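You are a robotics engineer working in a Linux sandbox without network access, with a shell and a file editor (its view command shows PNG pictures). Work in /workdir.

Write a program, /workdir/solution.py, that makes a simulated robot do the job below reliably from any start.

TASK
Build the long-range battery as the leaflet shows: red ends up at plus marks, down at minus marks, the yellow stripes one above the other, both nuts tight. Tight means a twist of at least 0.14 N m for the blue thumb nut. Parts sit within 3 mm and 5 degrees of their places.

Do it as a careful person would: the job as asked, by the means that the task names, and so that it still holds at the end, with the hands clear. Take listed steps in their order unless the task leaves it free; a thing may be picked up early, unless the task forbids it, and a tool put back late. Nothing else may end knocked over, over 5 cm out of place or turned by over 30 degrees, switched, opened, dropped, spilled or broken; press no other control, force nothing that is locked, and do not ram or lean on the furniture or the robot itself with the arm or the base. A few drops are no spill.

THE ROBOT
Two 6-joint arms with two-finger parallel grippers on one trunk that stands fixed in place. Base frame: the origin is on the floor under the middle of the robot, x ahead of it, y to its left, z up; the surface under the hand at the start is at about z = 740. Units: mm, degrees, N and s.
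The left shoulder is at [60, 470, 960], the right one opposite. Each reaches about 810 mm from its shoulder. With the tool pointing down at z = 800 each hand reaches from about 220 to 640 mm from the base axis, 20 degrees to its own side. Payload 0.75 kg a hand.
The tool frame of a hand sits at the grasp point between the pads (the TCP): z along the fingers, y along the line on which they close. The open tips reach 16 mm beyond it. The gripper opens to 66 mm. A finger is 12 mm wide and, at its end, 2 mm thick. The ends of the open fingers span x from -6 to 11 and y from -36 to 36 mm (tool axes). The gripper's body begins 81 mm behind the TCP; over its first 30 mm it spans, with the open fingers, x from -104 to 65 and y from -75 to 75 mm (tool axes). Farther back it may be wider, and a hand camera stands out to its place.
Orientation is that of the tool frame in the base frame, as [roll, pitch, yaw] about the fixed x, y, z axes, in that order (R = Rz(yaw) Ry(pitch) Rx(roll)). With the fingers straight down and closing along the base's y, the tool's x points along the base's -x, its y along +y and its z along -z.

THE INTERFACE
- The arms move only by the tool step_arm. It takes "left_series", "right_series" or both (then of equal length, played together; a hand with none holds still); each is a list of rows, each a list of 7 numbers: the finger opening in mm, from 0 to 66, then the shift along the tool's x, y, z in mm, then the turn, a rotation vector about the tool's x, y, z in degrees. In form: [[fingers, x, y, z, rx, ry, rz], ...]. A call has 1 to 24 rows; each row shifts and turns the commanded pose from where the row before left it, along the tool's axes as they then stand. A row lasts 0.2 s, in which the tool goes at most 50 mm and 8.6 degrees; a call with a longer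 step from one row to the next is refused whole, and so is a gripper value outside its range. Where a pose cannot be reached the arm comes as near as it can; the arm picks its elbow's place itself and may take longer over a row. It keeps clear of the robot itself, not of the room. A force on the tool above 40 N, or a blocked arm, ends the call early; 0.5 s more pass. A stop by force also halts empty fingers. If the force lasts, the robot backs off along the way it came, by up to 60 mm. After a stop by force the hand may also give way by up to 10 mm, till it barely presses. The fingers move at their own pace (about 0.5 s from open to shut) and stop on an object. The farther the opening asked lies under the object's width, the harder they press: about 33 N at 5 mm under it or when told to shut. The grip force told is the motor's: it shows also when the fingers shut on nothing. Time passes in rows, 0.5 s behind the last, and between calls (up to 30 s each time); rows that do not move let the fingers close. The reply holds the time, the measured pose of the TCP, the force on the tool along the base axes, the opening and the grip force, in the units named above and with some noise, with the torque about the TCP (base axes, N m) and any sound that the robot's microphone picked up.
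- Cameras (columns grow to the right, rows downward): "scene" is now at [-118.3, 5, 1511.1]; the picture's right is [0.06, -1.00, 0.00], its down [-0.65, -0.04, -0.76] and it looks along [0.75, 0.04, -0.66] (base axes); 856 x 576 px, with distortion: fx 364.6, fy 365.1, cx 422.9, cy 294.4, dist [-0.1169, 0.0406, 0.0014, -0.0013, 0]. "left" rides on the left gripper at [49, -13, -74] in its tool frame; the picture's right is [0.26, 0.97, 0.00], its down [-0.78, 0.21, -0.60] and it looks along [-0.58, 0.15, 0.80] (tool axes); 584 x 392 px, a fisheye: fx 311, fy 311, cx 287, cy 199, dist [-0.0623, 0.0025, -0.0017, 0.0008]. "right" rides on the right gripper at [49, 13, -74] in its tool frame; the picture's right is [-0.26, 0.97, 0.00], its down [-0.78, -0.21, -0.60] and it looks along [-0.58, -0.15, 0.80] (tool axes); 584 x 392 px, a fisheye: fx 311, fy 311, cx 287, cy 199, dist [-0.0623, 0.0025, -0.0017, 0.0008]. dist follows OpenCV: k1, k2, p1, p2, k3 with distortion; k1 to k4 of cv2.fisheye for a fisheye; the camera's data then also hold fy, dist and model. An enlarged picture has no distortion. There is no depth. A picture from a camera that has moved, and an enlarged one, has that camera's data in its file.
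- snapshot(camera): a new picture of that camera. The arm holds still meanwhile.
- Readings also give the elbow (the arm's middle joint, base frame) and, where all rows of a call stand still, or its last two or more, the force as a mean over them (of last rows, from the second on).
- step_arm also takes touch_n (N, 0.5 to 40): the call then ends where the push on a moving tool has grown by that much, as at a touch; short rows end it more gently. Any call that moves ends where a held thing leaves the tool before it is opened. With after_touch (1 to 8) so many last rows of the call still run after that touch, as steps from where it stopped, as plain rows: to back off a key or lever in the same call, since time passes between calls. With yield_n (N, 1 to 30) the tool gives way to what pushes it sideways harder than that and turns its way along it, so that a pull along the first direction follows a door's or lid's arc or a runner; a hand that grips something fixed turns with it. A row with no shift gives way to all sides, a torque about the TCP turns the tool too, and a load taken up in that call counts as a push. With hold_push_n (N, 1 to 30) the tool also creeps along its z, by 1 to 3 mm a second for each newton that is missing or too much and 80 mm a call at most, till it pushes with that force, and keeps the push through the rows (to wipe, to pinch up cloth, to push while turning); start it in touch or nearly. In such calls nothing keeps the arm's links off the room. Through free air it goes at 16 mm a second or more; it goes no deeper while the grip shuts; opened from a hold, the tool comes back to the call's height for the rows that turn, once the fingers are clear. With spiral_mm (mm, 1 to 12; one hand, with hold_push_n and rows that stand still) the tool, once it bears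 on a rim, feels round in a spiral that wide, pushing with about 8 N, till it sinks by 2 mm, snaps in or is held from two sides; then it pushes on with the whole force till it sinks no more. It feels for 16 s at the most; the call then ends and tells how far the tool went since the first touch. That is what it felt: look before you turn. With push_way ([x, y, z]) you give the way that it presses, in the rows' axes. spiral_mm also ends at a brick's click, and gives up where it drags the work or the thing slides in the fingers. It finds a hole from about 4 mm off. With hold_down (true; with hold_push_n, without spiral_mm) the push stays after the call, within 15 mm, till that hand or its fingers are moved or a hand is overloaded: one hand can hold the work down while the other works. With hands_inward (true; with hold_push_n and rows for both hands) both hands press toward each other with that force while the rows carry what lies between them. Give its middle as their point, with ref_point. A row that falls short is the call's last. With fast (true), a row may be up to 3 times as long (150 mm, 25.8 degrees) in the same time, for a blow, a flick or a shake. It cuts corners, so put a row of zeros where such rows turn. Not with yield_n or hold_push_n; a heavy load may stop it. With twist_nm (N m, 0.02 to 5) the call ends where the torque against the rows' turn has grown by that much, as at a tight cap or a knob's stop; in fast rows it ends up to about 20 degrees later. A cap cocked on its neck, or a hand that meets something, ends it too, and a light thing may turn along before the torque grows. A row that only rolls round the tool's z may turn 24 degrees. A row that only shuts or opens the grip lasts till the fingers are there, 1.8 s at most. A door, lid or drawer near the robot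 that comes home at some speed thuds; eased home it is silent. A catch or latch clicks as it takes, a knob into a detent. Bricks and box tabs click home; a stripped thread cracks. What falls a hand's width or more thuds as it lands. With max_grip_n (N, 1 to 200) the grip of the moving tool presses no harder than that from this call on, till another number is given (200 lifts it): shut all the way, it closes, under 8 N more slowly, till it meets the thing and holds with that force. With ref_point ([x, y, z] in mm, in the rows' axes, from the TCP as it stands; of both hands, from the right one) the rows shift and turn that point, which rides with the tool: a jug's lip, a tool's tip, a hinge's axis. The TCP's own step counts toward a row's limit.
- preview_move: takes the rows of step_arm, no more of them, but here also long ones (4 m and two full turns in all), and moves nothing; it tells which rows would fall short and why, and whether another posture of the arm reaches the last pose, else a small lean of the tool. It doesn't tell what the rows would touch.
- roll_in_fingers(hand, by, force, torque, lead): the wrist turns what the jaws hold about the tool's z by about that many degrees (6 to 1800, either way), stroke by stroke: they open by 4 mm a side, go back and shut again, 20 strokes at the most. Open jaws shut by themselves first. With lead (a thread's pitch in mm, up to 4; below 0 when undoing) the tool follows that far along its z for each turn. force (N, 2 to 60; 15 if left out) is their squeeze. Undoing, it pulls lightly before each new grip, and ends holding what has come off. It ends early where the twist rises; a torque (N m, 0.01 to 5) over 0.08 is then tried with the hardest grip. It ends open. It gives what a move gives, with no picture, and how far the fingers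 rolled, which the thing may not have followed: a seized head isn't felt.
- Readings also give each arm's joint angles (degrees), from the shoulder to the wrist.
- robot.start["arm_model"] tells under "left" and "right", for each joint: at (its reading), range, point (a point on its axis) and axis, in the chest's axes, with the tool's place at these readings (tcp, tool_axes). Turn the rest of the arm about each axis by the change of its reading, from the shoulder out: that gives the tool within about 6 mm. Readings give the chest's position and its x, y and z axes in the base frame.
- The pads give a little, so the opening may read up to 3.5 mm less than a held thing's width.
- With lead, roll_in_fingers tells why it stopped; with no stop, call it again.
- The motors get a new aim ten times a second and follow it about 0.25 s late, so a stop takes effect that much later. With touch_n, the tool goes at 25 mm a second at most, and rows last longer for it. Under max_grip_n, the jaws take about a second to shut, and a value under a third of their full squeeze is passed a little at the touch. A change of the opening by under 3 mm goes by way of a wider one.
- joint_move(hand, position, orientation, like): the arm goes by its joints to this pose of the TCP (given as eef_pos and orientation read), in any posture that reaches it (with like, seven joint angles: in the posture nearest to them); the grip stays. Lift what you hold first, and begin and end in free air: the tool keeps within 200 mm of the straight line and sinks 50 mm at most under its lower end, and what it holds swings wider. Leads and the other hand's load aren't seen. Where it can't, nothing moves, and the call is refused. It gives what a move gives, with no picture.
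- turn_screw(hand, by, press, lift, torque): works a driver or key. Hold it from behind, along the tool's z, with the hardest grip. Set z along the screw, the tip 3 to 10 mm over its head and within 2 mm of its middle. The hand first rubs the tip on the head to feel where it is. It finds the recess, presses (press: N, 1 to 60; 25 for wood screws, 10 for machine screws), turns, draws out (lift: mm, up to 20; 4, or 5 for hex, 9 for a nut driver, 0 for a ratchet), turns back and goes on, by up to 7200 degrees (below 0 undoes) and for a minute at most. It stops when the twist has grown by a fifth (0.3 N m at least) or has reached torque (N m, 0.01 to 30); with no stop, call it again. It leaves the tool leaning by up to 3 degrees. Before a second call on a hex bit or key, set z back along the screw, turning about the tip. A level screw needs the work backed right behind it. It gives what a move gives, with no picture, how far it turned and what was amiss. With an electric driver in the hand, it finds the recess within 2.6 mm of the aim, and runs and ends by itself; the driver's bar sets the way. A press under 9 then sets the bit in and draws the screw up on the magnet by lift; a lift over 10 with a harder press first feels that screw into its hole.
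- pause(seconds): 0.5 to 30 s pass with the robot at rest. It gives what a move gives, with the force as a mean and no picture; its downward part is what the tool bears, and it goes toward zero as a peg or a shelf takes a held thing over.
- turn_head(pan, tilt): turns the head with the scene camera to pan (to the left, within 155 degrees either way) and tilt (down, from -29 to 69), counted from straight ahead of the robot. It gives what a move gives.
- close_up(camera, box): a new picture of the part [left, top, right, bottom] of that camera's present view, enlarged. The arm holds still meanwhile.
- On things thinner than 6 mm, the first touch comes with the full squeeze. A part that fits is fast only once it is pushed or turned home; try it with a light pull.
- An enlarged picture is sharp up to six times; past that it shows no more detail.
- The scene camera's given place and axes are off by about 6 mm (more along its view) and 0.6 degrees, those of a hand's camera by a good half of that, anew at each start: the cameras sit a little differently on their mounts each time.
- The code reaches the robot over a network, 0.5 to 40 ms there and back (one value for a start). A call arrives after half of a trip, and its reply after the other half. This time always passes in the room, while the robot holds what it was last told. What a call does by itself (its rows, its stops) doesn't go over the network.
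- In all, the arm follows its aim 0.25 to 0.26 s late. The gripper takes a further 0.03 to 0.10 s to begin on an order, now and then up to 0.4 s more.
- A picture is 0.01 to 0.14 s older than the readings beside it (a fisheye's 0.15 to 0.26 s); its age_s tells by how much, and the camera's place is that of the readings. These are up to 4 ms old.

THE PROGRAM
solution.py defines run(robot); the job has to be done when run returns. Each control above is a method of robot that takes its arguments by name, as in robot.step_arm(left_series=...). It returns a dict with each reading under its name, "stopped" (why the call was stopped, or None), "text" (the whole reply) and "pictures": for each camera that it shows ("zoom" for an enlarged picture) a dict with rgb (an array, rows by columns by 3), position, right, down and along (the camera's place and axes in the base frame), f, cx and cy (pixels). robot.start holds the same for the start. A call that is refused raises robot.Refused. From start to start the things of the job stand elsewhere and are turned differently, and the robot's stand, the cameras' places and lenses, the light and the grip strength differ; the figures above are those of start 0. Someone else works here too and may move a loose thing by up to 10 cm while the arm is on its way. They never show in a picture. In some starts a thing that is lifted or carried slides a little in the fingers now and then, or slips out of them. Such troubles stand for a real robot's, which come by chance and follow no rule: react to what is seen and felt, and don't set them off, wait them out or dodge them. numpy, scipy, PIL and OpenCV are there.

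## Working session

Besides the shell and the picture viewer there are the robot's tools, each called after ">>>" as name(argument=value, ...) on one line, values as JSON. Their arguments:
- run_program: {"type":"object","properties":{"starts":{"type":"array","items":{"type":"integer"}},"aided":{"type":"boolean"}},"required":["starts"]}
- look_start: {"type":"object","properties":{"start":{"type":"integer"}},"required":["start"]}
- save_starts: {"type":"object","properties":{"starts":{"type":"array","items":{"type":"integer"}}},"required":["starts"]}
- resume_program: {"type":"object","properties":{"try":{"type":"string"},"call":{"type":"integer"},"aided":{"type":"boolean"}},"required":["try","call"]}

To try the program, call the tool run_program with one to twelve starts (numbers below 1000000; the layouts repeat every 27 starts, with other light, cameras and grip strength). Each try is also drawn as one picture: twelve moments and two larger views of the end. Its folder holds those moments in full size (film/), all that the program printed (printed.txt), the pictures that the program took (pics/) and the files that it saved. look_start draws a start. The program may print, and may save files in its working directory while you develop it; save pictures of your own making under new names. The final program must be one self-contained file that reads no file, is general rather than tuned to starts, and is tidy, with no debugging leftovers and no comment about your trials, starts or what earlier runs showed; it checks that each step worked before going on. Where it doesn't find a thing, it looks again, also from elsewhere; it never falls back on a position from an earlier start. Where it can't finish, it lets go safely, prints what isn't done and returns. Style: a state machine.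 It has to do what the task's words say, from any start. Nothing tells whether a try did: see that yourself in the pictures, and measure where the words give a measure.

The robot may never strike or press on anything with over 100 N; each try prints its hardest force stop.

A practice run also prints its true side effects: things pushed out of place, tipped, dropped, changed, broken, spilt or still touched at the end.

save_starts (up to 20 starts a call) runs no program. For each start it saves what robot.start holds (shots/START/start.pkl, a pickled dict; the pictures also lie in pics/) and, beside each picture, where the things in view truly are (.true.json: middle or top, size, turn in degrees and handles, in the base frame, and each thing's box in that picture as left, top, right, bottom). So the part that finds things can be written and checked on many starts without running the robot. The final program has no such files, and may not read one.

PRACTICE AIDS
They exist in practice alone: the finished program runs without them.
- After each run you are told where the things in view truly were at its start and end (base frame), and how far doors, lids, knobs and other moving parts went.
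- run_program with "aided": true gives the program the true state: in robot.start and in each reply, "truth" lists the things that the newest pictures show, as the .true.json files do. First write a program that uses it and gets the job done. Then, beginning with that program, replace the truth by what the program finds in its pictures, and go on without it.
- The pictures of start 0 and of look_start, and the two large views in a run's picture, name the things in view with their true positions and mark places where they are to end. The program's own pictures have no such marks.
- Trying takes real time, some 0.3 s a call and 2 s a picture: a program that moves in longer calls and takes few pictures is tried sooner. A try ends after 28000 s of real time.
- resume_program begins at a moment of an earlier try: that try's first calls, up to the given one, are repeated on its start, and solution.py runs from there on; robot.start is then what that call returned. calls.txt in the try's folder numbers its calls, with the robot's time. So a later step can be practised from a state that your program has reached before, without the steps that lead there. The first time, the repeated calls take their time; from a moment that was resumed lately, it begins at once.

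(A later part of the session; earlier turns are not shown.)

```bash
cd /workdir && cat src/c_shapes.py src/d_scene.py
```

```text
# ---------------------------------------------------------------- the parts

UP, DOWN = np.array([0, 0, 1.0]), np.array([0, 0, -1.0])
TABLE = 740.0
SOCKETS = [(x, y) for y in (22, -22) for x in (0, -25, 25)]
STUDS = [(-49, 9), (49, 9)]
RACK_HOLES = (-42, 0, 42)
SOCKET_FLOOR, HOLDER_TOP, CELL_TOP, LID_TOP, STUD_TOP = 5.0, 20.0, 75.0, 81.1, 87.5
CELL_LENGTH, NUT_HEIGHT, THREAD_PITCH = 70.0, 14.0, 0.8
FLIP = pose((0, 0, CELL_LENGTH), turn((180, 0, 0)))


def lathe(profile, x=0.0, y=0.0, corners=32):
    return [ring(radius, z, x, y, corners) for radius, z in profile]


def slab(a, b, top, radius, chamfer):
    return [rectangle(a, b, 0, radius=radius), rectangle(a, b, top - chamfer, radius=radius),
            rectangle(a - chamfer, b - chamfer, top, radius=radius - chamfer)]


def mark_place(socket):
    return socket[0], 5.2 * np.sign(socket[1]), 20.3


def mark(socket):
    """The mark beside a socket, in the leaflet's zigzag."""
    x, y, z = mark_place(socket)
    if (x != 0) == (y > 0):
        return Part(plus_sign(3.86, 1.06, z, x, y), RED, UP, name="mark")
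    return Part(rectangle(3.85, 1.05, z, x, y), LIGHT, UP, name="mark")


def stud(x, y):
    return Part(lathe([(2.47, HOLDER_TOP), (2.47, STUD_TOP - 1.5), (1.2, STUD_TOP)], x, y, 16),
                EITHER, slack=0.15, name="stud")


HOLDER_SHAPE = ([Part(slab(61, 38, HOLDER_TOP, 6.2, 0.83), DARK, name="body")]
                + [Part(ring(10.9, 19.1, *socket), DARK, UP, name="socket") for socket in SOCKETS]
                + [mark(socket) for socket in SOCKETS] + [stud(*place) for place in STUDS])
LID_SHAPE = ([Part(slab(61, 38.05, 6.1, 6.3, 1.0), DARK, name="plate"),
              Part(box((50, -50), (-38.2,), (4.6, 0.8))[[0, 2, 3, 1]], YELLOW, (0, -1, 0), 0.3, "stripe"),
              Part(rectangle(15, 15, 22.1), TEAL, UP, name="label"),
              Part([rectangle(18, 20, 6.1, radius=2), rectangle(18, 20, 20, radius=2),
                    rectangle(17.4, 19.4, 21.4, radius=1.4), rectangle(16, 18, 22)], EITHER, slack=0.3, name="block"),
              Part(box((-7.8, 7.8), (-19.9, -24.4), (9.3, 17)), YELLOW, slack=0.3, name="plug")]
             + [Part(ring(2.87, 5.3, *place), DARK, UP, name="hole") for place in STUDS])
CELL_SHAPE = [Part(lathe([(9.7, 0), (10.5, 0.8), (10.5, 56.55)]), TEAL, name="sleeve"),
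              Part(lathe([(10.5, 56.55), (10.5, 68.7), (9.7, 69.5)]), RED, name="band"),
              Part(ring(4.5, 69.7), TEAL, UP, name="button"), Part(ring(7.9, 0), RED, DOWN, name="base")]
RACK_SHAPE = ([Part(slab(66, 26, 20, 4, 1), YELLOW, slack=0.6, name="body")]
              + [Part(ring(11.3, 19.5, x), DARK, UP, 0.5, "socket") for x in RACK_HOLES])
NUT_SHAPE = [Part(lathe([(8.9, 0), (9.3, 0.6), (9.3, 13.4), (8.9, NUT_HEIGHT)]), BLUE, slack=0.35, name="knurl"),
             Part(ring(2.9, 13.4), EITHER, UP, 0.2, "bore"), Part(ring(2.9, 0.6), EITHER, DOWN, 0.2, "bore")]
FINGER = np.array([(-1.6, -0.06, 16.0), (8.42, -0.06, 15.9), (-1.24, 1.62, 16.93), (8.08, 1.62, 16.84),
                   (-15.75, 3.83, -23.86), (17.58, 3.83, -24.19), (-14.3, 19.94, -23.87), (16.15, 19.94, -24.17)])
HAND_BODY = [Part(box((-104, 65), (-75, 75), (-81, -220)), None), Part(box((30, 68), (-35, 35), (-70, -81)), None)]


def fingers(opening):
    """The finger ends in the tool frame, and their roots as a mere screen."""
    parts = []
    for side in (-1, 1):
        root = np.vstack([FINGER[4:] + (0, 0, 2), box((-27, 26), (7, 36), (-60, -81))])
        for points, tone in ((FINGER, DARK), (root * (1.1, 1, 1) + (0, -0.6, 0), None)):
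            parts.append(Part((points + (0, opening / 2, 0)) * (1, side, 1), tone, name="finger"))
    return parts


def column(radius, low, high, x=0.0, y=0.0):
    heights = np.linspace(low, high, int((high - low) / 9) + 2)
    return np.vstack(lathe([(radius, z) for z in heights], x, y, 10 if radius > 5 else 4))


def sheet(a, b, z):
    return box(np.linspace(-a, a, int(a / 4.5) + 2), np.linspace(-b, b, int(b / 4.5) + 2), (z,))


def downward(yaw, lean=0.0):
    """Fingers down; a lean below zero takes the hand's body toward its camera's side."""
    return turn((0, 0, yaw)) @ turn((0, 180 + lean, 0))


def pinch(point, pad, yaw, lean, floor=None):
    """The tool's pose that puts a point of the pads on a part's point; with `floor`, at the
    height that keeps the fingertips so far up."""
    rotation = downward(yaw, lean)
    place = np.array(point, float) - rotation @ pad
    if floor is not None:
        place[2] = floor - (FINGER[:2] @ rotation.T)[:, 2].min()
    return pose(place, rotation)


class Kind:
    """A sort of part.  Its frame stands on the middle of its underside as it is built in.

    cloud: points that the hand must keep off.  grasps: the tool's poses in that frame.
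    openings: of the fingers, to take it and to let it go.  widths: what a good grip reads.
    rim, seat: its heights in the holder where it first meets its place and where it rests.
    """

    def __init__(self, name, shape, cloud, grasps=(), openings=(), widths=(), round_=False, rim=0.0, seat=0.0):
        self.name, self.shape, self.cloud, self.grasps = name, shape, cloud, np.array(grasps)
        self.openings, self.widths, self.round, self.rim, self.seat = openings, widths, round_, rim, seat


LEANS = (0, -8, -15, -22, -29, -36, -43, -50, -57)
CELL = dict(cloud=column(10.5, 0, CELL_LENGTH), openings=(40, 28), widths=(17.5, 23), round_=True,
            grasps=[pinch((0, 0, 61), (3, 0, 8), 0, lean) for lean in LEANS], rim=HOLDER_TOP, seat=SOCKET_FLOOR)
RED_UP = Kind("red-up cell", CELL_SHAPE, **CELL)
RED_DOWN = Kind("red-down cell", moved(CELL_SHAPE, FLIP), **CELL)
LID = Kind("lid", LID_SHAPE, np.vstack([sheet(61, 38, 6), sheet(18, 21, 22)]),
           [pinch((0, y, 0), (3.4, 0, 12), yaw, lean, 10.5) for lean in range(-45, 40, 10)
            for yaw, y in ((90, 0), (-90, 0), (0, -2), (180, -2))], (60, 54), (32, 47), False, 87.0, CELL_TOP)
NUT = Kind("nut", NUT_SHAPE, column(9.6, 0, NUT_HEIGHT),
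           [pinch((0, 0, 0), (1.2, 0, 11), 0, lean, 2.8) for lean in LEANS], (36, 30), (15, 20.5), True, 88.0, 84.0)
HOLDER = Kind("holder", HOLDER_SHAPE,
              np.vstack([sheet(61, 38, HOLDER_TOP)] + [column(2.5, HOLDER_TOP, STUD_TOP, *at) for at in STUDS]),
              [pinch((*at, 66), (3, 0, 9), yaw, lean) for at in STUDS for yaw in range(0, 360, 15) for lean in LEANS],
              (26, 22), (2, 7))
RACK = Kind("rack", RACK_SHAPE, sheet(66, 26, 20))


class Thing:
    """A part at a pose."""

    def __init__(self, kind, matrix):
        self.kind, self.pose = kind, matrix

    def within(self, frame):
        return Thing(self.kind, frame @ self.pose)

    def shape(self, slack=0.0, name=None):
        return moved(self.kind.shape, self.pose, slack, name)

    def cloud(self):
        return apply(self.pose, self.kind.cloud)


# ---------------------------------------------------------------- the map of the bench

GRID_STEP = 2.0
GRID = np.stack(np.meshgrid(np.arange(170, 800, GRID_STEP), np.arange(-500, 680, GRID_STEP), indexing="ij"), -1)


def ramp(value, start, end):
    return np.clip((value - start) / (end - start), 0, 1)


def gap(a, b):
    """Level distance between two poses."""
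    return norm(a[:2, 3] - b[:2, 3])


def grid_index(points):
    return np.rint((np.asarray(points)[..., :2] - GRID[0, 0]) / GRID_STEP).astype(np.int32)


def value_at(image, points):
    index = grid_index(points).clip(0, np.array(image.shape) - 1)
    return image[index[..., 0], index[..., 1]]


def colour_maps(view):
    """How much each pixel looks like the table, or like one of the parts' colours."""
    def basis(pixels):
        u, v = np.moveaxis(pixels / 400 - 1, -1, 0)
        return np.stack([u ** 0, u, v, u * u, u * v, v * v], -1)

    logs = np.log(view.rgb + 4)
    pixels = view.pixels(apply(inv(view.frame), box(range(270, 670, 8), range(-420, 570, 8), (TABLE,))))
    pixels = pixels[view.inside(pixels)]
    samples = view.colours(pixels[None], logs)[0]
    plain = norm(samples - np.median(samples, 0), axis=1) < 0.4
    for _ in range(4):
        fit = np.linalg.lstsq(basis(pixels[plain]), samples[plain], rcond=None)[0]
        plain = norm(samples - basis(pixels) @ fit, axis=1) < 0.2
    table = basis(np.stack(np.meshgrid(*map(np.arange, view.size)), -1)) @ fit
    relative = (logs - table.clip(samples[plain].min(0), samples[plain].max(0))).astype(np.float32)
    light, red, blue = relative.mean(2), relative[..., 0] - relative[..., 1], relative[..., 2] - relative[..., 1]
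    hue, relief = np.hypot(red, blue), light - cv2.GaussianBlur(light, (0, 0), 3)
    return {"table": ramp(light, -0.6, -0.4) * ramp(hue, 0.22, 0.12) * ramp(relief, -0.1, -0.04),
            "dark": ramp(light, -0.45, -0.7) * ramp(hue, 0.4, 0.25),
            "red": ramp(red, 0.35, 0.7) * ramp(blue, -0.35, -0.2),
            "teal": ramp(red, -0.12, -0.3) * ramp(blue, 0.35, 0.2),
            "blue": ramp(blue, 0.25, 0.45) * ramp(red, -0.2, -0.4),
            "wood": ramp(blue, -0.14, -0.28) * ramp(red, 0.75, 0.55) * ramp(red, 0.02, 0.12)}


def patch(image, outer, inner=None, yaw=0.0):
    """Mean of a map over a disc (radius) or a rectangle (half sides), less an inner one."""
    reach = int(norm(np.atleast_1d(outer)) / GRID_STEP) + 1
    steps = np.arange(-reach, reach + 1) * GRID_STEP
    points = np.stack(np.meshgrid(steps, steps, indexing="ij"), -1) @ turn((0, 0, yaw))[:2, :2]

    def within(size):
        return norm(points, axis=2) <= size if np.isscalar(size) else (np.abs(points) <= size).all(2)

    kernel = (within(outer) & ~(within(inner) if inner else np.False_)).astype(np.float32)
    return cv2.filter2D(image, -1, kernel / kernel.sum())


def peaks(scores, least, apart, count):
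    """Places and yaws of the best scores; `scores` holds a map for each yaw."""
    stack, found = np.array(list(scores.values())), []
    best, yaws = stack.max(0), np.array(list(scores))[stack.argmax(0)]
    while len(found) < count and best.max() > least:
        at = np.unravel_index(best.argmax(), best.shape)
        found.append(level(*GRID[at], TABLE, yaws[at]))
        best[norm(GRID - GRID[at], axis=2) < apart] = 0
    return found


class Survey:
    """Finds the things on the table: their colours propose places, their edges confirm them."""

    def __init__(self, views):
        self.views, self.maps = views, [colour_maps(view) for view in views]

    def layer(self, z, *colours):
        """These colours as they appear on the level plane z above the table."""
        total, weight = np.zeros(GRID.shape[:2], np.float32), np.full(GRID.shape[:2], 1e-3, np.float32)
        points = np.dstack([GRID, np.full(GRID.shape[:2], TABLE + z)])
        for view, maps in zip(self.views, self.maps):
            pixels = view.pixels(apply(inv(view.frame), points))
            seen = view.inside(pixels)
            total += seen * view.colours(pixels, np.minimum(sum(maps[name] for name in colours), 1))
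            weight += seen
        return total / weight

    def facing(self, place):
        """The view that shows a place most nearly in its middle."""
        return min(self.views, key=lambda view: np.abs(
            view.pixels(apply(inv(view.frame), place[:3, 3])) / view.size - 0.5).max())

    def confirm(self, shape, guesses, least, spread=(0.1, 0.1, 0.1, 5, 5, 0.1), search=0, blockers=()):
        """The poses, best first, at which the shape fits with at least that quality."""
        found = []
        for guess in guesses:
            view = self.facing(guess)
            back = inv(view.frame)
            if search:
                shifted = view.frame @ slid(view, shape, back @ guess, search, step=2)[0]
                ray = shifted[:3, 3] - view.frame[:3, 3]
                guess = pose(ray * (guess[2, 3] - shifted[2, 3]) / ray[2]) @ shifted
            match = Match(view, shape, back @ guess, spread, 9, moved(blockers, back))
            if match.quality() >= least:
                found.append((match.merit(), view.frame @ match.pose))
        return [matrix for _, matrix in sorted(found, key=lambda pair: -pair[0])]

    def plates(self, z, *colours):
        """Where something of the size of the holder or the lid shows, either way round."""
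        inside, dark = self.layer(z, *colours), self.layer(z, "dark")
        scores = {yaw: patch(inside, (57, 34), yaw=yaw) - patch(dark, (80, 57), (68, 45), yaw)
                  for yaw in range(0, 180, 6)}
        return [at @ level(0, 0, 0, yaw) for at in peaks(scores, 0.45, 70, 4) for yaw in (0, 180)]

    def holder(self, shape, last):
        """The holder with all that is built into it, or None."""
        spread = (0.1, 0.1, 3, 5, 5, 0.1)
        found = [] if last is None else self.confirm(shape, [last], 0.6, spread, 16)
        if not found:
            guesses = self.plates(14, "dark", "red", "teal") + ([] if last is None else [last])
            if last is not None:
                guesses += [pose((*at[:2, 3], TABLE), last[:3, :3]) for at in guesses[::2]]
            found = self.confirm(shape, guesses, 0.45, spread, 40)
        return found[0] if found else None

    def loose_things(self, holder):
        wood, blue = self.layer(14, "wood"), self.layer(8, "blue")
        scores = {yaw: patch(wood, (66, 26), yaw=yaw) - patch(wood, (84, 44), (74, 34), yaw)
                  for yaw in range(0, 180, 6)}
        racks = self.confirm(RACK.shape, peaks(scores, 0.35, 50, 2), 0.25, (0.1, 0.1, 3, 5, 5, 0.1))
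        lids = [at for at in self.plates(6, "dark", "teal") if gap(at, holder) > 70]
        things = [Thing(RACK, at) for at in racks]
        things += [Thing(LID, at) for at in self.confirm(LID.shape, lids, 0.55, (0.1, 0.1, 3, 5, 5, 0.1))[:1]]
        sleeve = patch(self.layer(30, "teal") + self.layer(50, "teal"), 7) / 2
        for hole in [rack @ level(x, 0, SOCKET_FLOOR) for rack in racks for x in RACK_HOLES]:
            if value_at(sleeve, hole[:3, 3]) > 0.6:
                found = self.confirm(RED_DOWN.shape, [hole], 0.4, blockers=moved(RACK.shape[:1], raised(hole, -5)))
                things += [Thing(RED_DOWN, at) for at in found]
        sleeve, cap = patch(self.layer(5, "teal") + self.layer(25, "teal"), 7) / 2, patch(self.layer(68, "red"), 10, 5)
        cells = peaks({0: np.minimum(sleeve, cap) + sleeve * cap}, 0.6, 19, 12)
        nuts = peaks({0: patch(blue, 9) - 2 * patch(blue, 22, 16)}, 0.3, 18, 8)
        for kind, guesses, least in ((RED_UP, cells, 0.45), (NUT, nuts, 0.4)):
            for at in self.confirm(kind.shape, guesses, least):
                outside = (np.abs(apply(inv(holder), at[:3, 3])[:2]) > (63, 40)).any()
                if outside and all(gap(at, thing.pose) > 15 for thing in things):
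                    things.append(Thing(kind, at))
        return things


class Ground:
    """The table apart from the job's things: how far each place is from its edges and from
    other objects, and a slope over whatever stands at the back, the leaflet above all."""

    def __init__(self, survey, things):
        clutter = (survey.layer(0, "table") < 0.75).astype(np.uint8)
        for thing in things:
            eye, points = survey.facing(thing.pose).frame[:3, 3], thing.cloud()
            shadow = eye + (points - eye) * (TABLE - eye[2]) / (points[:, 2:] - eye[2])
            outline = cv2.convexHull(grid_index(np.vstack([points, shadow]))[:, ::-1].copy())
            cv2.fillConvexPoly(clutter, outline, 0)
            cv2.polylines(clutter, [outline], True, 0, 9)
        _, labels, sizes, _ = cv2.connectedComponentsWithStats(cv2.dilate(clutter, np.ones((3, 3))))
        large = (sizes[:, 2:4].max(1) * GRID_STEP > 70)[labels] & (labels > 0)
        self.room = GRID_STEP * cv2.distanceTransform((~large).astype(np.uint8), cv2.DIST_L2, 3)
        back = np.maximum.accumulate(large & (GRID[..., 0] > 560), axis=0).astype(np.uint8)
        self.depth = GRID_STEP * cv2.morphologyEx(back, cv2.MORPH_CLOSE, np.ones((1, 41))).cumsum(0)
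        behind = ((self.depth > 0) & (self.depth < 90))[::4, ::8]
        self.backdrop = np.c_[GRID[::4, ::8][behind] - (15, 0), TABLE + 3.2 * self.depth[::4, ::8][behind]]

    def bears(self, thing):
        """False for what is merely drawn on the leaflet."""
        return value_at(self.depth, thing.pose[:3, 3]) < 20
```

```bash
cd /workdir && cat src/e_arm.py src/f_plan.py
```

```text
# ---------------------------------------------------------------- one arm

JOINT_LOW = np.array([-170, -80, 22, -100, 14, -168])
JOINT_HIGH = np.array([170, 78, 150, 100, 122, 168])
FRICTION = np.array([0.32, 0.68, 0.42, 0.2, 0.12, 0.22])
SAG = np.array([0, 0.12, 0.12, 0.45, 0.5, 0])
ERROR_SPREAD = np.array([1, 1, 1, 3, 3, 3, 12, 12, 4, 0.4, 0.4])


class Trouble(Exception):
    """A step did not work out; the job goes on from a fresh look."""


class Link:
    """Calls the robot and keeps its newest readings."""

    def __init__(self, robot):
        self.robot, self.readings = robot, dict(robot.start)

    def call(self, name, **arguments):
        try:
            reply = getattr(self.robot, name)(**arguments)
        except self.robot.Refused as refusal:
            raise Trouble(f"{name} was refused: {refusal}") from None
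        self.readings.update(reply)
        return reply

    def close_up(self, camera, corners):
        return View(self.call("close_up", camera=camera, box=[int(v) for v in corners])["pictures"]["zoom"])


class Arm:
    """Kinematics and motion.  Joints: heading, shoulder, elbow, roll, pitch and spin.

    The readings come from the motors; `error` (joint offsets, shift and tilt of the shoulder)
    turns them into the true pose.  The soft joints stop short of their command by FRICTION
    and sag under the hand's weight.
    """

    def __init__(self, link, side):
        self.link, self.side = link, side
        start = link.robot.start
        model = start["arm_model"][side]
        points = np.vstack([model["point"], model["tcp"]])[[1, 3, 5, 7]]
        self.shoulder = points[0] + start["chest position"]
        self.lengths = norm(np.diff(points, axis=0), axis=1)
        self.lens = Lens(start["pictures"][side])
        self.mount = inv(self.reading()) @ self.lens.frame
        self.error, self.calibrated_at = np.zeros(11), None
        self.bias = np.zeros(6)
        self.breakaway = {way: np.array([0.5, 0, 0.65]) for way in (-1, 1)}
        self.command = self.centre = self.joints
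        self.opening = self.read("grip_width")

    def read(self, name):
        return self.link.readings[f"{self.side}_{name}"]

    def reading(self):
        rotation = Rotation.from_euler("xyz", self.read("orientation"), degrees=True)
        return pose(self.read("eef_pos"), rotation.as_matrix())

    def chain(self, joints):
        upper = turn((0, 0, joints[0])) @ turn((0, joints[1], 0))
        fore = upper @ turn((0, joints[2], 0))
        hand = fore @ turn((0, 0, joints[3])) @ turn((0, joints[4], 0)) @ turn((0, 0, joints[5]))
        return pose(self.shoulder + self.lengths @ np.array([upper[:, 2], fore[:, 2], hand[:, 2]]), hand)

    def angles(self, tools):
        """Inverse of chain, for one pose or many; beyond the reach the elbow comes out straight."""
        a, b, c = self.lengths
        x, y, z = (tools[..., :3, 3] - c * tools[..., :3, 2] - self.shoulder).T
        elbow = np.arccos(np.clip((x * x + y * y + z * z - a * a - b * b) / (2 * a * b), -1, 1))
        shoulder = np.arctan2(np.hypot(x, y), z) - np.arctan2(b * np.sin(elbow), a + b * np.cos(elbow))
        heading = np.arctan2(y, x)
        hand = Rotation.from_euler("zy", -np.array([heading, shoulder + elbow]).T).as_matrix() @ tools[..., :3, :3]
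        wrist = [np.arctan2(hand[..., 1, 2], hand[..., 0, 2]), np.arccos(np.clip(hand[..., 2, 2], -1, 1)),
                 np.arctan2(hand[..., 2, 1], -hand[..., 2, 0])]
        return np.degrees([heading, shoulder, elbow, *wrist]).T

    def base(self):
        return pose(self.shoulder + self.error[6:9], turn((*self.error[9:], 0))) @ pose(-self.shoulder)

    def true(self, joints):
        return self.base() @ self.chain(joints + self.error[:6])

    def solve(self, tools):
        return self.angles(inv(self.base()) @ tools) - self.error[:6]

    @property
    def joints(self):
        return self.angles(self.reading())

    @property
    def tool(self):
        return self.true(self.joints)

    def heading(self, place):
        return np.degrees(np.arctan2(*(place[:2, 3] - self.shoulder[:2])[::-1]))

    def within_reach(self, tool):
        """That pose, drawn toward the shoulder as far as the elbow needs."""
        while self.solve(tool)[2] < JOINT_LOW[2]:
            tool = pose(-3 * turn((0, 0, self.heading(tool)))[:, 0]) @ tool
        return tool

    def jacobian(self, joints, point):
        """How far a point of the tool goes for a degree of each joint."""
        places = np.array([apply(self.true(joints + step), point) for step in np.eye(7, 6) * 0.01])
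        return (places[:6] - places[6]).T / 0.01

    def balance(self, joints):
        """The command that pushes no joint away from these angles."""
        return joints + self.bias + SAG * self.jacobian(joints, (0, 0, -100))[2]

    def calibrate(self, sightings, place):
        """Sets `error` from joint angles and the poses, in the tool frame, of a thing at that place."""
        def misfit(error):
            self.error = error
            offs = [inv(place) @ self.true(joints) @ seen for joints, seen in sightings]
            return np.concatenate([error / ERROR_SPREAD]
                                  + [np.r_[turn_of(off[:3, :3]) / 0.15, off[:3, 3] / 0.4] for off in offs])

        self.error = least_squares(misfit, self.error).x

    def jump(self, tool):
        """A move by the joints through free air, after which the command is known exactly."""
        command = self.balance(self.solve(tool))
        target = self.chain(command)
        reply = self.link.call(
            "joint_move", hand=self.side, position=target[:3, 3].tolist(), like=self.read("joint angles"),
            orientation=Rotation.from_matrix(target[:3, :3]).as_euler("xyz", degrees=True).tolist())
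        self.command = self.centre = command
        self.heed(reply)

    def heed(self, reply):
        """Tells whether a move ran to its end.  Only a rising torque may end one without trouble."""
        if reply["stopped"]:
            self.command, self.centre = self.joints, self.balance(self.joints)
            if "torque grew" not in reply["stopped"]:
                raise Trouble(reply["stopped"])
        return not reply["stopped"]

    def send(self, steps, **options):
        rows = [[float(self.opening), *map(float, step)] for step in steps]
        return all(self.heed(self.link.call("step_arm", **{self.side + "_series": rows[first:first + 24]}, **options))
                   for first in range(0, len(rows), 24))

    def play(self, commands):
        """Sends joint commands as rows, split where a step would be too long."""
        rows = []
        for command in commands:
            for count in itertools.count(int(np.abs(command - self.command).max() / 8) + 1):
                poses = [self.chain(joints) for joints in np.linspace(self.command, command, count + 1)]
                steps = [inv(a) @ b for a, b in zip(poses, poses[1:])]
                steps = np.array([np.r_[step[:3, 3], turn_of(step[:3, :3])] for step in steps])
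                if (norm(steps.reshape(-1, 2, 3), axis=2) < (36, 8.3)).all():
                    break
            rows.extend(steps)
            self.command = command
        self.send(rows)

    def spin(self, angle, step=23.0, **options):
        """Turns the last joint to that angle; tells whether it got there."""
        change = angle - self.command[5]
        count = int(abs(change) / step) + 1
        self.command, self.centre = np.r_[self.command[:5], angle], np.r_[self.centre[:5], angle]
        return self.send([(0, 0, 0, 0, 0, change / count)] * count, **options)

    def twist(self, change):
        """Turns the last joint a little further and reads the torque against it."""
        self.spin(self.command[5] + change, 4.5)
        return self.read("moment")[2]

    def follow(self, path, free=True):
        """Goes through joint waypoints, leading each joint by its friction."""
        commands, way = [], np.zeros(6)
        start = anchor = self.joints
        for joints in path:
            moving = np.abs(joints - anchor) > 0.15
            way, anchor = np.where(moving, np.sign(joints - anchor), way), np.where(moving, joints, anchor)
            commands.append(self.balance(joints) + FRICTION * way)
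        self.centre = self.balance(path[-1])
        self.play(commands + commands[-1:])
        if free and path[-1][2] > 45:
            lag = (np.abs(self.joints - start) > 1) * np.clip(path[-1] - self.joints, -0.6, 0.6)
            self.bias = np.clip(self.bias + 0.2 * lag, -0.6, 0.6)

    def move(self, *tools, step=32.0, free=True):
        """Takes the TCP along straight lines through these poses."""
        path = [self.joints]
        for tool in tools:
            first, last = path[-1], self.solve(self.within_reach(tool))
            start, end = self.true(first), self.true(last)
            count = int(max(norm(end[:3, 3] - start[:3, 3]) / step, np.abs(last - first).max() / 6.5)) + 1
            for share in np.arange(1, count + 1) / count:
                joints = first + share * (last - first)
                between = pose(start[:3, 3] + share * (end - start)[:3, 3], self.true(joints)[:3, :3])
                exact = self.solve(between)
                path.append(exact if np.abs(exact - joints).max() < 45 and exact[2] > 15 else joints)
        self.follow(path[1:], free)

    def lift(self, height, **options):
        self.move(raised(self.tool, height), **options)

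    def hold(self, change=(0, 0, 0)):
        """The command that keeps the wrist as it is and pushes the first three joints by so much."""
        return np.r_[self.balance(self.joints)[:3] + change, self.centre[3:]]

    def lower(self, change):
        """Turns the shoulder alone."""
        lead = FRICTION[1] * np.sign(change)
        self.play([self.hold((0, lead + share * change, 0)) for share in (0.3, 0.6, 0.85, 1, 1)])

    def aim(self, tip, goal, tolerance=0.55):
        """Trims the heading and the elbow by short pulses, till the shoulder alone would lower
        the tip onto the goal.  Returns the miss that it found at first."""
        def needs():
            speeds = self.jacobian(self.joints, tip)[:, :3]
            need = np.linalg.solve(speeds, goal - apply(self.tool, tip))
            return need, np.abs(need) * norm(speeds - np.outer(speeds[:, 1], speeds[2] / speeds[2, 1]), axis=0)

        need, miss = needs()
        first = norm(miss)
        for _ in range(12):
            if not 0.2 < need[1] < 1.3:
                self.lower(need[1] - 0.65)
                need, miss = needs()
                continue
            if norm(miss) < tolerance:
                break
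            way, wanted = np.where(miss > 0.6 * tolerance, np.sign(need), 0), np.minimum(np.abs(need), 0.7)
            kick = way * (np.where(way > 0, self.breakaway[1], self.breakaway[-1]) + 1.15 * wanted)
            self.play([self.hold(share * kick) for share in (0, 1, 0.3)])
            before, (need, miss) = need, needs()
            gone = (before - need) * way
            short = np.where(gone < 0.3 * wanted, np.maximum(wanted, 0.1), wanted - gone)
            for side, values in self.breakaway.items():
                values[:] = np.clip(values + (way == side) * np.clip(0.7 * short, -0.15, 0.15), 0.25, 1.3)
        return first

    def dip(self, tip, z):
        """Lowers the tip to a height by the shoulder alone; tells how far it stays above it."""
        self.lower((z - apply(self.tool, tip)[2]) / self.jacobian(self.joints, tip)[2, 1])
        return apply(self.tool, tip)[2] - z

    def grip(self, opening):
        self.opening = opening
        self.send(np.zeros((3, 6)))
        return self.read("grip_width")

    def picture(self, points):
        """An enlarged picture from the hand's camera that shows these points."""
        pixels = self.lens.pixels(apply(inv(self.tool @ self.mount), points))
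        centre = (pixels.min(0) + pixels.max(0)) / 2
        half = np.clip(np.ptp(pixels, axis=0).max() / 2 + 12, 90, 170) * np.array([1, 0.25])
        centre = np.clip(centre, half, self.lens.size - half)
        return self.link.close_up(self.side, np.r_[centre - half, centre + half])

    def locate(self, view, shape, guesses, spread, search=0.0, blockers=()):
        """The best fit of a shape in a picture just taken; `found` is its pose on the bench."""
        camera, matches = self.tool @ self.mount, []
        screens = moved(fingers(self.read("grip_width")), inv(self.mount)) + moved(blockers, inv(camera))
        for guess in guesses:
            guess = inv(camera) @ guess
            if search:
                guess = slid(view, shape, guess, min(170, search * view.focal[0] / guess[2, 3]), screens)[0]
            matches.append(Match(view, shape, guess, spread, 24 if spread[0] > 2 else 12, screens))
        match = max(matches, key=Match.merit)
        match.found = camera @ match.pose
        return match

    def find_camera(self):
        """Sets the camera's mount by where it sees the fingers."""
        shape = fingers(self.read("grip_width"))
        view = self.picture(apply(self.tool, box((0, 8), (-36, 36), (10,))))
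        match = Match(view, shape, slid(view, shape, inv(self.mount), 80)[0], (0.5, 0.5, 0.5, 4, 4, 4))
        if match.quality() > 0.35:
            self.mount = inv(match.pose)
        return match.quality() > 0.35


# ---------------------------------------------------------------- planning

BARRED, REGRASP = 1000.0, 14.0
SPINS = np.array([level(0, 0, 0, yaw) for yaw in range(0, 360, 15)])


def clearance(tools, solids, points):
    """For each pose of the tool, how far its solids stay from the points."""
    if len(tools):
        points = points[norm(points - tools[:, :3, 3].mean(0), axis=1) < 230]
    if not len(tools) or not len(points):
        return np.full(len(tools), 99.0)
    planes = np.vstack([part.planes for part in solids]).astype(np.float32)
    starts = np.cumsum([0] + [len(part.planes) for part in solids[:-1]])
    depths = (planes @ inv(tools).astype(np.float32)) @ np.c_[points, np.ones(len(points))].T.astype(np.float32)
    return np.min([part.max(1).min(1) for part in np.split(depths, starts[1:], axis=1)], axis=0)


class Move:
    """One carry: an arm takes a thing, turned as `source`, with a grasp, and puts it at `target`."""

    def __init__(self, cost, arm, kind, grasp, source, target, place):
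        self.cost, self.arm, self.kind, self.grasp = cost, arm, kind, grasp
        self.source, self.target, self.place = source, target, place


def cheapest(moves):
    return min(moves, key=lambda move: move.cost)


class Planner:
    """Chooses arms, grasps and free spots by the strain on the joints and the room round the hand.

    After a failure, `shuffle` adds chance to the costs, so that another way gets its turn.
    """

    def __init__(self, arms, ground, shuffle=0.0):
        self.arms, self.ground, self.shuffle = arms, ground, shuffle
        self.random, self.hands = np.random.default_rng(int(100 * shuffle)), {}

    def costs(self, arm, tools, opening, others, fine=False):
        """What each of these poses of the tool costs; fine work wants a well bent elbow."""
        if opening not in self.hands:
            self.hands[opening] = fingers(opening) + HAND_BODY
        solids, joints = self.hands[opening], arm.solve(tools)
        elbow, roll, pitch, spin = joints[:, 2:].T
        lean = np.degrees(np.arccos(np.clip(-tools[:, 2, 2], -1, 1)))
        cost = ((ramp(elbow, 50, 22) * (7 if fine else 3.5)) ** 2 + (roll / 35) ** 2 + (lean / 28) ** 2
                + (2.5 * ramp(pitch, 32, 14)) ** 2 + (spin / 150) ** 2 + self.shuffle * self.random.random(len(tools)))
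        corners = np.vstack([part.points for part in solids])
        heights = tools[:, 2, :3] @ corners.T + tools[:, 2, 3:] - TABLE
        able = ((joints > JOINT_LOW) & (joints < JOINT_HIGH)).all(1) & (heights.min(1) > 0)
        cloud = np.vstack([np.zeros((0, 3))] + [thing.cloud() for thing in others])
        room = np.minimum(clearance(tools[able], solids, cloud), heights[able][:, corners[:, 2] < 0].min(1))
        cost[able] += (np.maximum((11 if fine else 16) - room, 0) / 2.2) ** 2 + BARRED * (room < 1.5)
        cost[able] += (4 * ramp(clearance(tools[able], solids, self.ground.backdrop), 30, 0)) ** 2
        return np.where(able, cost, 2 * BARRED)

    def options(self, kind, grasps, at, others, fine=False):
        """For each arm and grasp, the least cost of holding a part there, and how it is then turned."""
        turned = at @ SPINS if kind.round else at[None]
        tools = (turned[:, None] @ grasps).reshape(-1, 4, 4)
        on_stud = kind is NUT and fine
        cost = np.array([self.costs(arm, tools, kind.openings[fine], [] if on_stud else others, fine)
                         for arm in self.arms])
        if on_stud:
            cost += BARRED * (tools[:, 2, 2] > -0.997) + [(arm.solve(tools)[:, 5] + 140) / 60 for arm in self.arms]
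        if not kind.round:
            cost += 3 * grasps[:, 1, 1] ** 2
        if kind is LID and fine:    # the lid must not hide the holder from the camera
            cost += REGRASP * (grasps[:, 1, 1] ** 2 + ramp(grasps[:, 2, 0], -0.25, 0.1))
        cost = cost.reshape(len(self.arms), len(turned), -1)
        return cost.min(1), turned[cost.argmin(1)]

    def join(self, kind, grasps, taking, leaving, place=None):
        total = taking[0] + leaving[0]
        best = np.unravel_index(total.argmin(), total.shape)
        return Move(total[best], self.arms[best[0]], kind, grasps[best[1]], taking[1][best], leaving[1][best], place)

    def crowding(self, kind, spots, others):
        """The cost of standing a part on each of these spots of the table."""
        feet = kind.cloud[:, :2][cv2.convexHull(kind.cloud[:, :2].astype(np.float32), returnPoints=False).ravel()]
        feet = np.vstack([np.linspace(feet, np.roll(feet, 1, axis=0), 6).reshape(-1, 2), (0, 0)])
        feet = feet @ spots[:, :2, :2].transpose(0, 2, 1) + spots[:, None, :2, 3]
        free = np.ones(GRID.shape[:2], np.uint8)
        for thing in others:
            cv2.fillConvexPoly(free, cv2.convexHull(grid_index(thing.cloud())[:, ::-1].copy()), 0)
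        apart = GRID_STEP * value_at(cv2.distanceTransform(free, cv2.DIST_L2, 3), feet).min(1)
        edge = value_at(self.ground.room, feet).min(1)
        return (4 * ramp(apart, 60, 16)) ** 2 + (4 * ramp(edge, 55, 16)) ** 2 + BARRED * (np.minimum(apart, edge) < 16)

    def spots(self, kind, others):
        """Free spots near the robot where a part can be stood and taken anew, with their costs."""
        yaws = (0,) if kind.round else range(0, 360, 30)
        spots = np.array([level(x, y, TABLE, yaw) for x in range(300, 560, 50) for y in range(-350, 401, 50)
                          for yaw in yaws])
        return [(spot, cost) for spot, cost in zip(spots, self.crowding(kind, spots, others)) if cost < 10]

    def by_way_of_table(self, kind, grasps, taking, source, leavings, others):
        """The best first leg to a spot from which the part can be built in."""
        legs = []
        for spot, cost in self.spots(kind, others):
            there = self.options(kind, grasps, spot, others)
            leg = self.join(kind, grasps, taking, there)
            if leg.cost < BARRED:
                again = there if grasps is kind.grasps else self.options(kind, kind.grasps, spot, others)
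                onward = min(self.join(kind, kind.grasps, again, leaving).cost for leaving in leavings)
                leg.cost += REGRASP + cost + onward + gap(source, spot) / 200
                legs.append(leg)
        return legs

    def direct(self, things, parts, places, holder):
        """For each part and place, the move that builds it straight in; and the options behind them."""
        kind = parts[0].kind
        takings = [self.options(kind, kind.grasps, part.pose, [t for t in things if t is not part]) for part in parts]
        others = [thing for thing in things if thing is not parts[0] or len(parts) > 1]
        leavings = [self.options(kind, kind.grasps, holder @ place, others, True) for place in places]
        moves = [[self.join(kind, kind.grasps, taking, leaving, place) for leaving, place in zip(leavings, places)]
                 for taking in takings]
        return moves, takings, leavings

    @staticmethod
    def share_out(moves):
        """The moves that give each part its own place at the least cost in all."""
        cap = BARRED if moves[0][0].kind is RED_DOWN else 3 * REGRASP
        pairs = zip(*linear_sum_assignment(np.minimum([[move.cost for move in row] for row in moves], cap)))
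        return [(part, moves[part][place]) for part, place in pairs]

    def next_move(self, things, parts, places, holder):
        moves, takings, leavings = self.direct(things, parts, places, holder)
        index, move = min(self.share_out(moves), key=lambda pair: pair[1].cost)
        part = parts[index]
        if move.cost < REGRASP + 6 or part.kind is RED_DOWN:
            return move
        others = [thing for thing in things if thing is not part]
        return cheapest(moves[index] + self.by_way_of_table(part.kind, part.kind.grasps, takings[index], part.pose,
                                                            leavings, others))

    def onward(self, things, load, held, places, holder):
        """The move for a part that the one arm holds already."""
        kind, grasps, taking = load.kind, inv(held)[None], (np.zeros((1, 1)), load.pose[None, None])
        moves = [self.join(kind, grasps, taking, self.options(kind, grasps, holder @ place, things, True), place)
                 for place in places]
        if kind is not RED_DOWN:
            for spot, cost in self.spots(kind, things):
                moves.append(self.join(kind, grasps, taking, self.options(kind, grasps, spot, things)))
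                moves[-1].cost += REGRASP + cost + gap(spot, holder) / 40
        return cheapest(moves)

    def work_spot(self, loose, holder, built, steps):
        """The move that takes the holder to where the rest of the job is easiest, or None."""
        spots = np.array([level(x, y, TABLE, yaw) for yaw in range(0, 180, 15)
                          for x in range(270, 480, 10) for y in range(-200, 201, 10)])
        crowding = self.crowding(HOLDER, spots, loose)
        left, right = (norm(spots[:, :2, 3] - arm.shoulder[:2], axis=1) for arm in self.arms)
        rough = crowding + np.min([toll + ((near - 490).clip(0) / 25) ** 2 + ((far - 560).clip(0) / 30) ** 2
                                   for near, far, toll in ((right, left, 0), (left, right, 2 * REGRASP))], axis=0)
        taking = self.options(HOLDER, HOLDER.grasps, holder, loose + [thing.within(holder) for thing in built])
        moves = []
        for group in np.split(np.arange(len(spots)), 12):
            for _ in range(2):
                index = group[rough[group].argmin()]
                group = group[norm(spots[group, :2, 3] - spots[index, :2, 3], axis=1) > 45]
                for spot in (spots[index], spots[index] @ SPINS[12]) if rough[index] < BARRED else ():
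                    move = self.join(HOLDER, HOLDER.grasps, taking, self.options(HOLDER, HOLDER.grasps, spot, loose))
                    if move.cost < BARRED:
                        move.cost += REGRASP * (1 + 2 * len(built)) + crowding[index]
                        move.cost += self.outlook(loose, spot, built, steps)
                        moves.append(move)
        staying = self.outlook(loose, holder, built, steps) + 30 * ramp(value_at(self.ground.room, holder[:3, 3]), 60, 30)
        return cheapest(moves) if moves and cheapest(moves).cost < staying else None

    def outlook(self, loose, spot, built, steps):
        """What the remaining steps would cost with the holder on that spot."""
        things, total = loose + [Thing(HOLDER, spot)] + [thing.within(spot) for thing in built], 0.0
        for kind, places in steps:
            parts = [thing for thing in loose if thing.kind is kind]
            if parts:
                moves, _, leavings = self.direct(things, parts, places, spot)
                detour = np.inf if kind is RED_DOWN else 1.5 * REGRASP + max(each[0].min() for each in leavings)
                total += sum(min(move.cost, detour) for _, move in self.share_out(moves))
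            things = [thing for thing in things if thing not in parts] + [Thing(kind, spot @ at) for at in places]
        return total

    def viewpoint(self, arm, things, point, distance, yaw, lean):
        """A pose of the hand, about so turned from its heading, whose camera looks at a point."""
        ways = np.array(list(itertools.product(range(-60, 61, 15), LEANS)))
        tools = np.array([pinch(point, (-10, 0, distance), arm.heading(pose(point)) + a, b) for a, b in ways])
        cost = self.costs(arm, np.array([raised(tool, -15) for tool in tools]), arm.opening, things)
        return tools[(0.3 * cost + np.abs(ways - (yaw, lean)) @ (1 / 15, 1 / 8)).argmin()]
```

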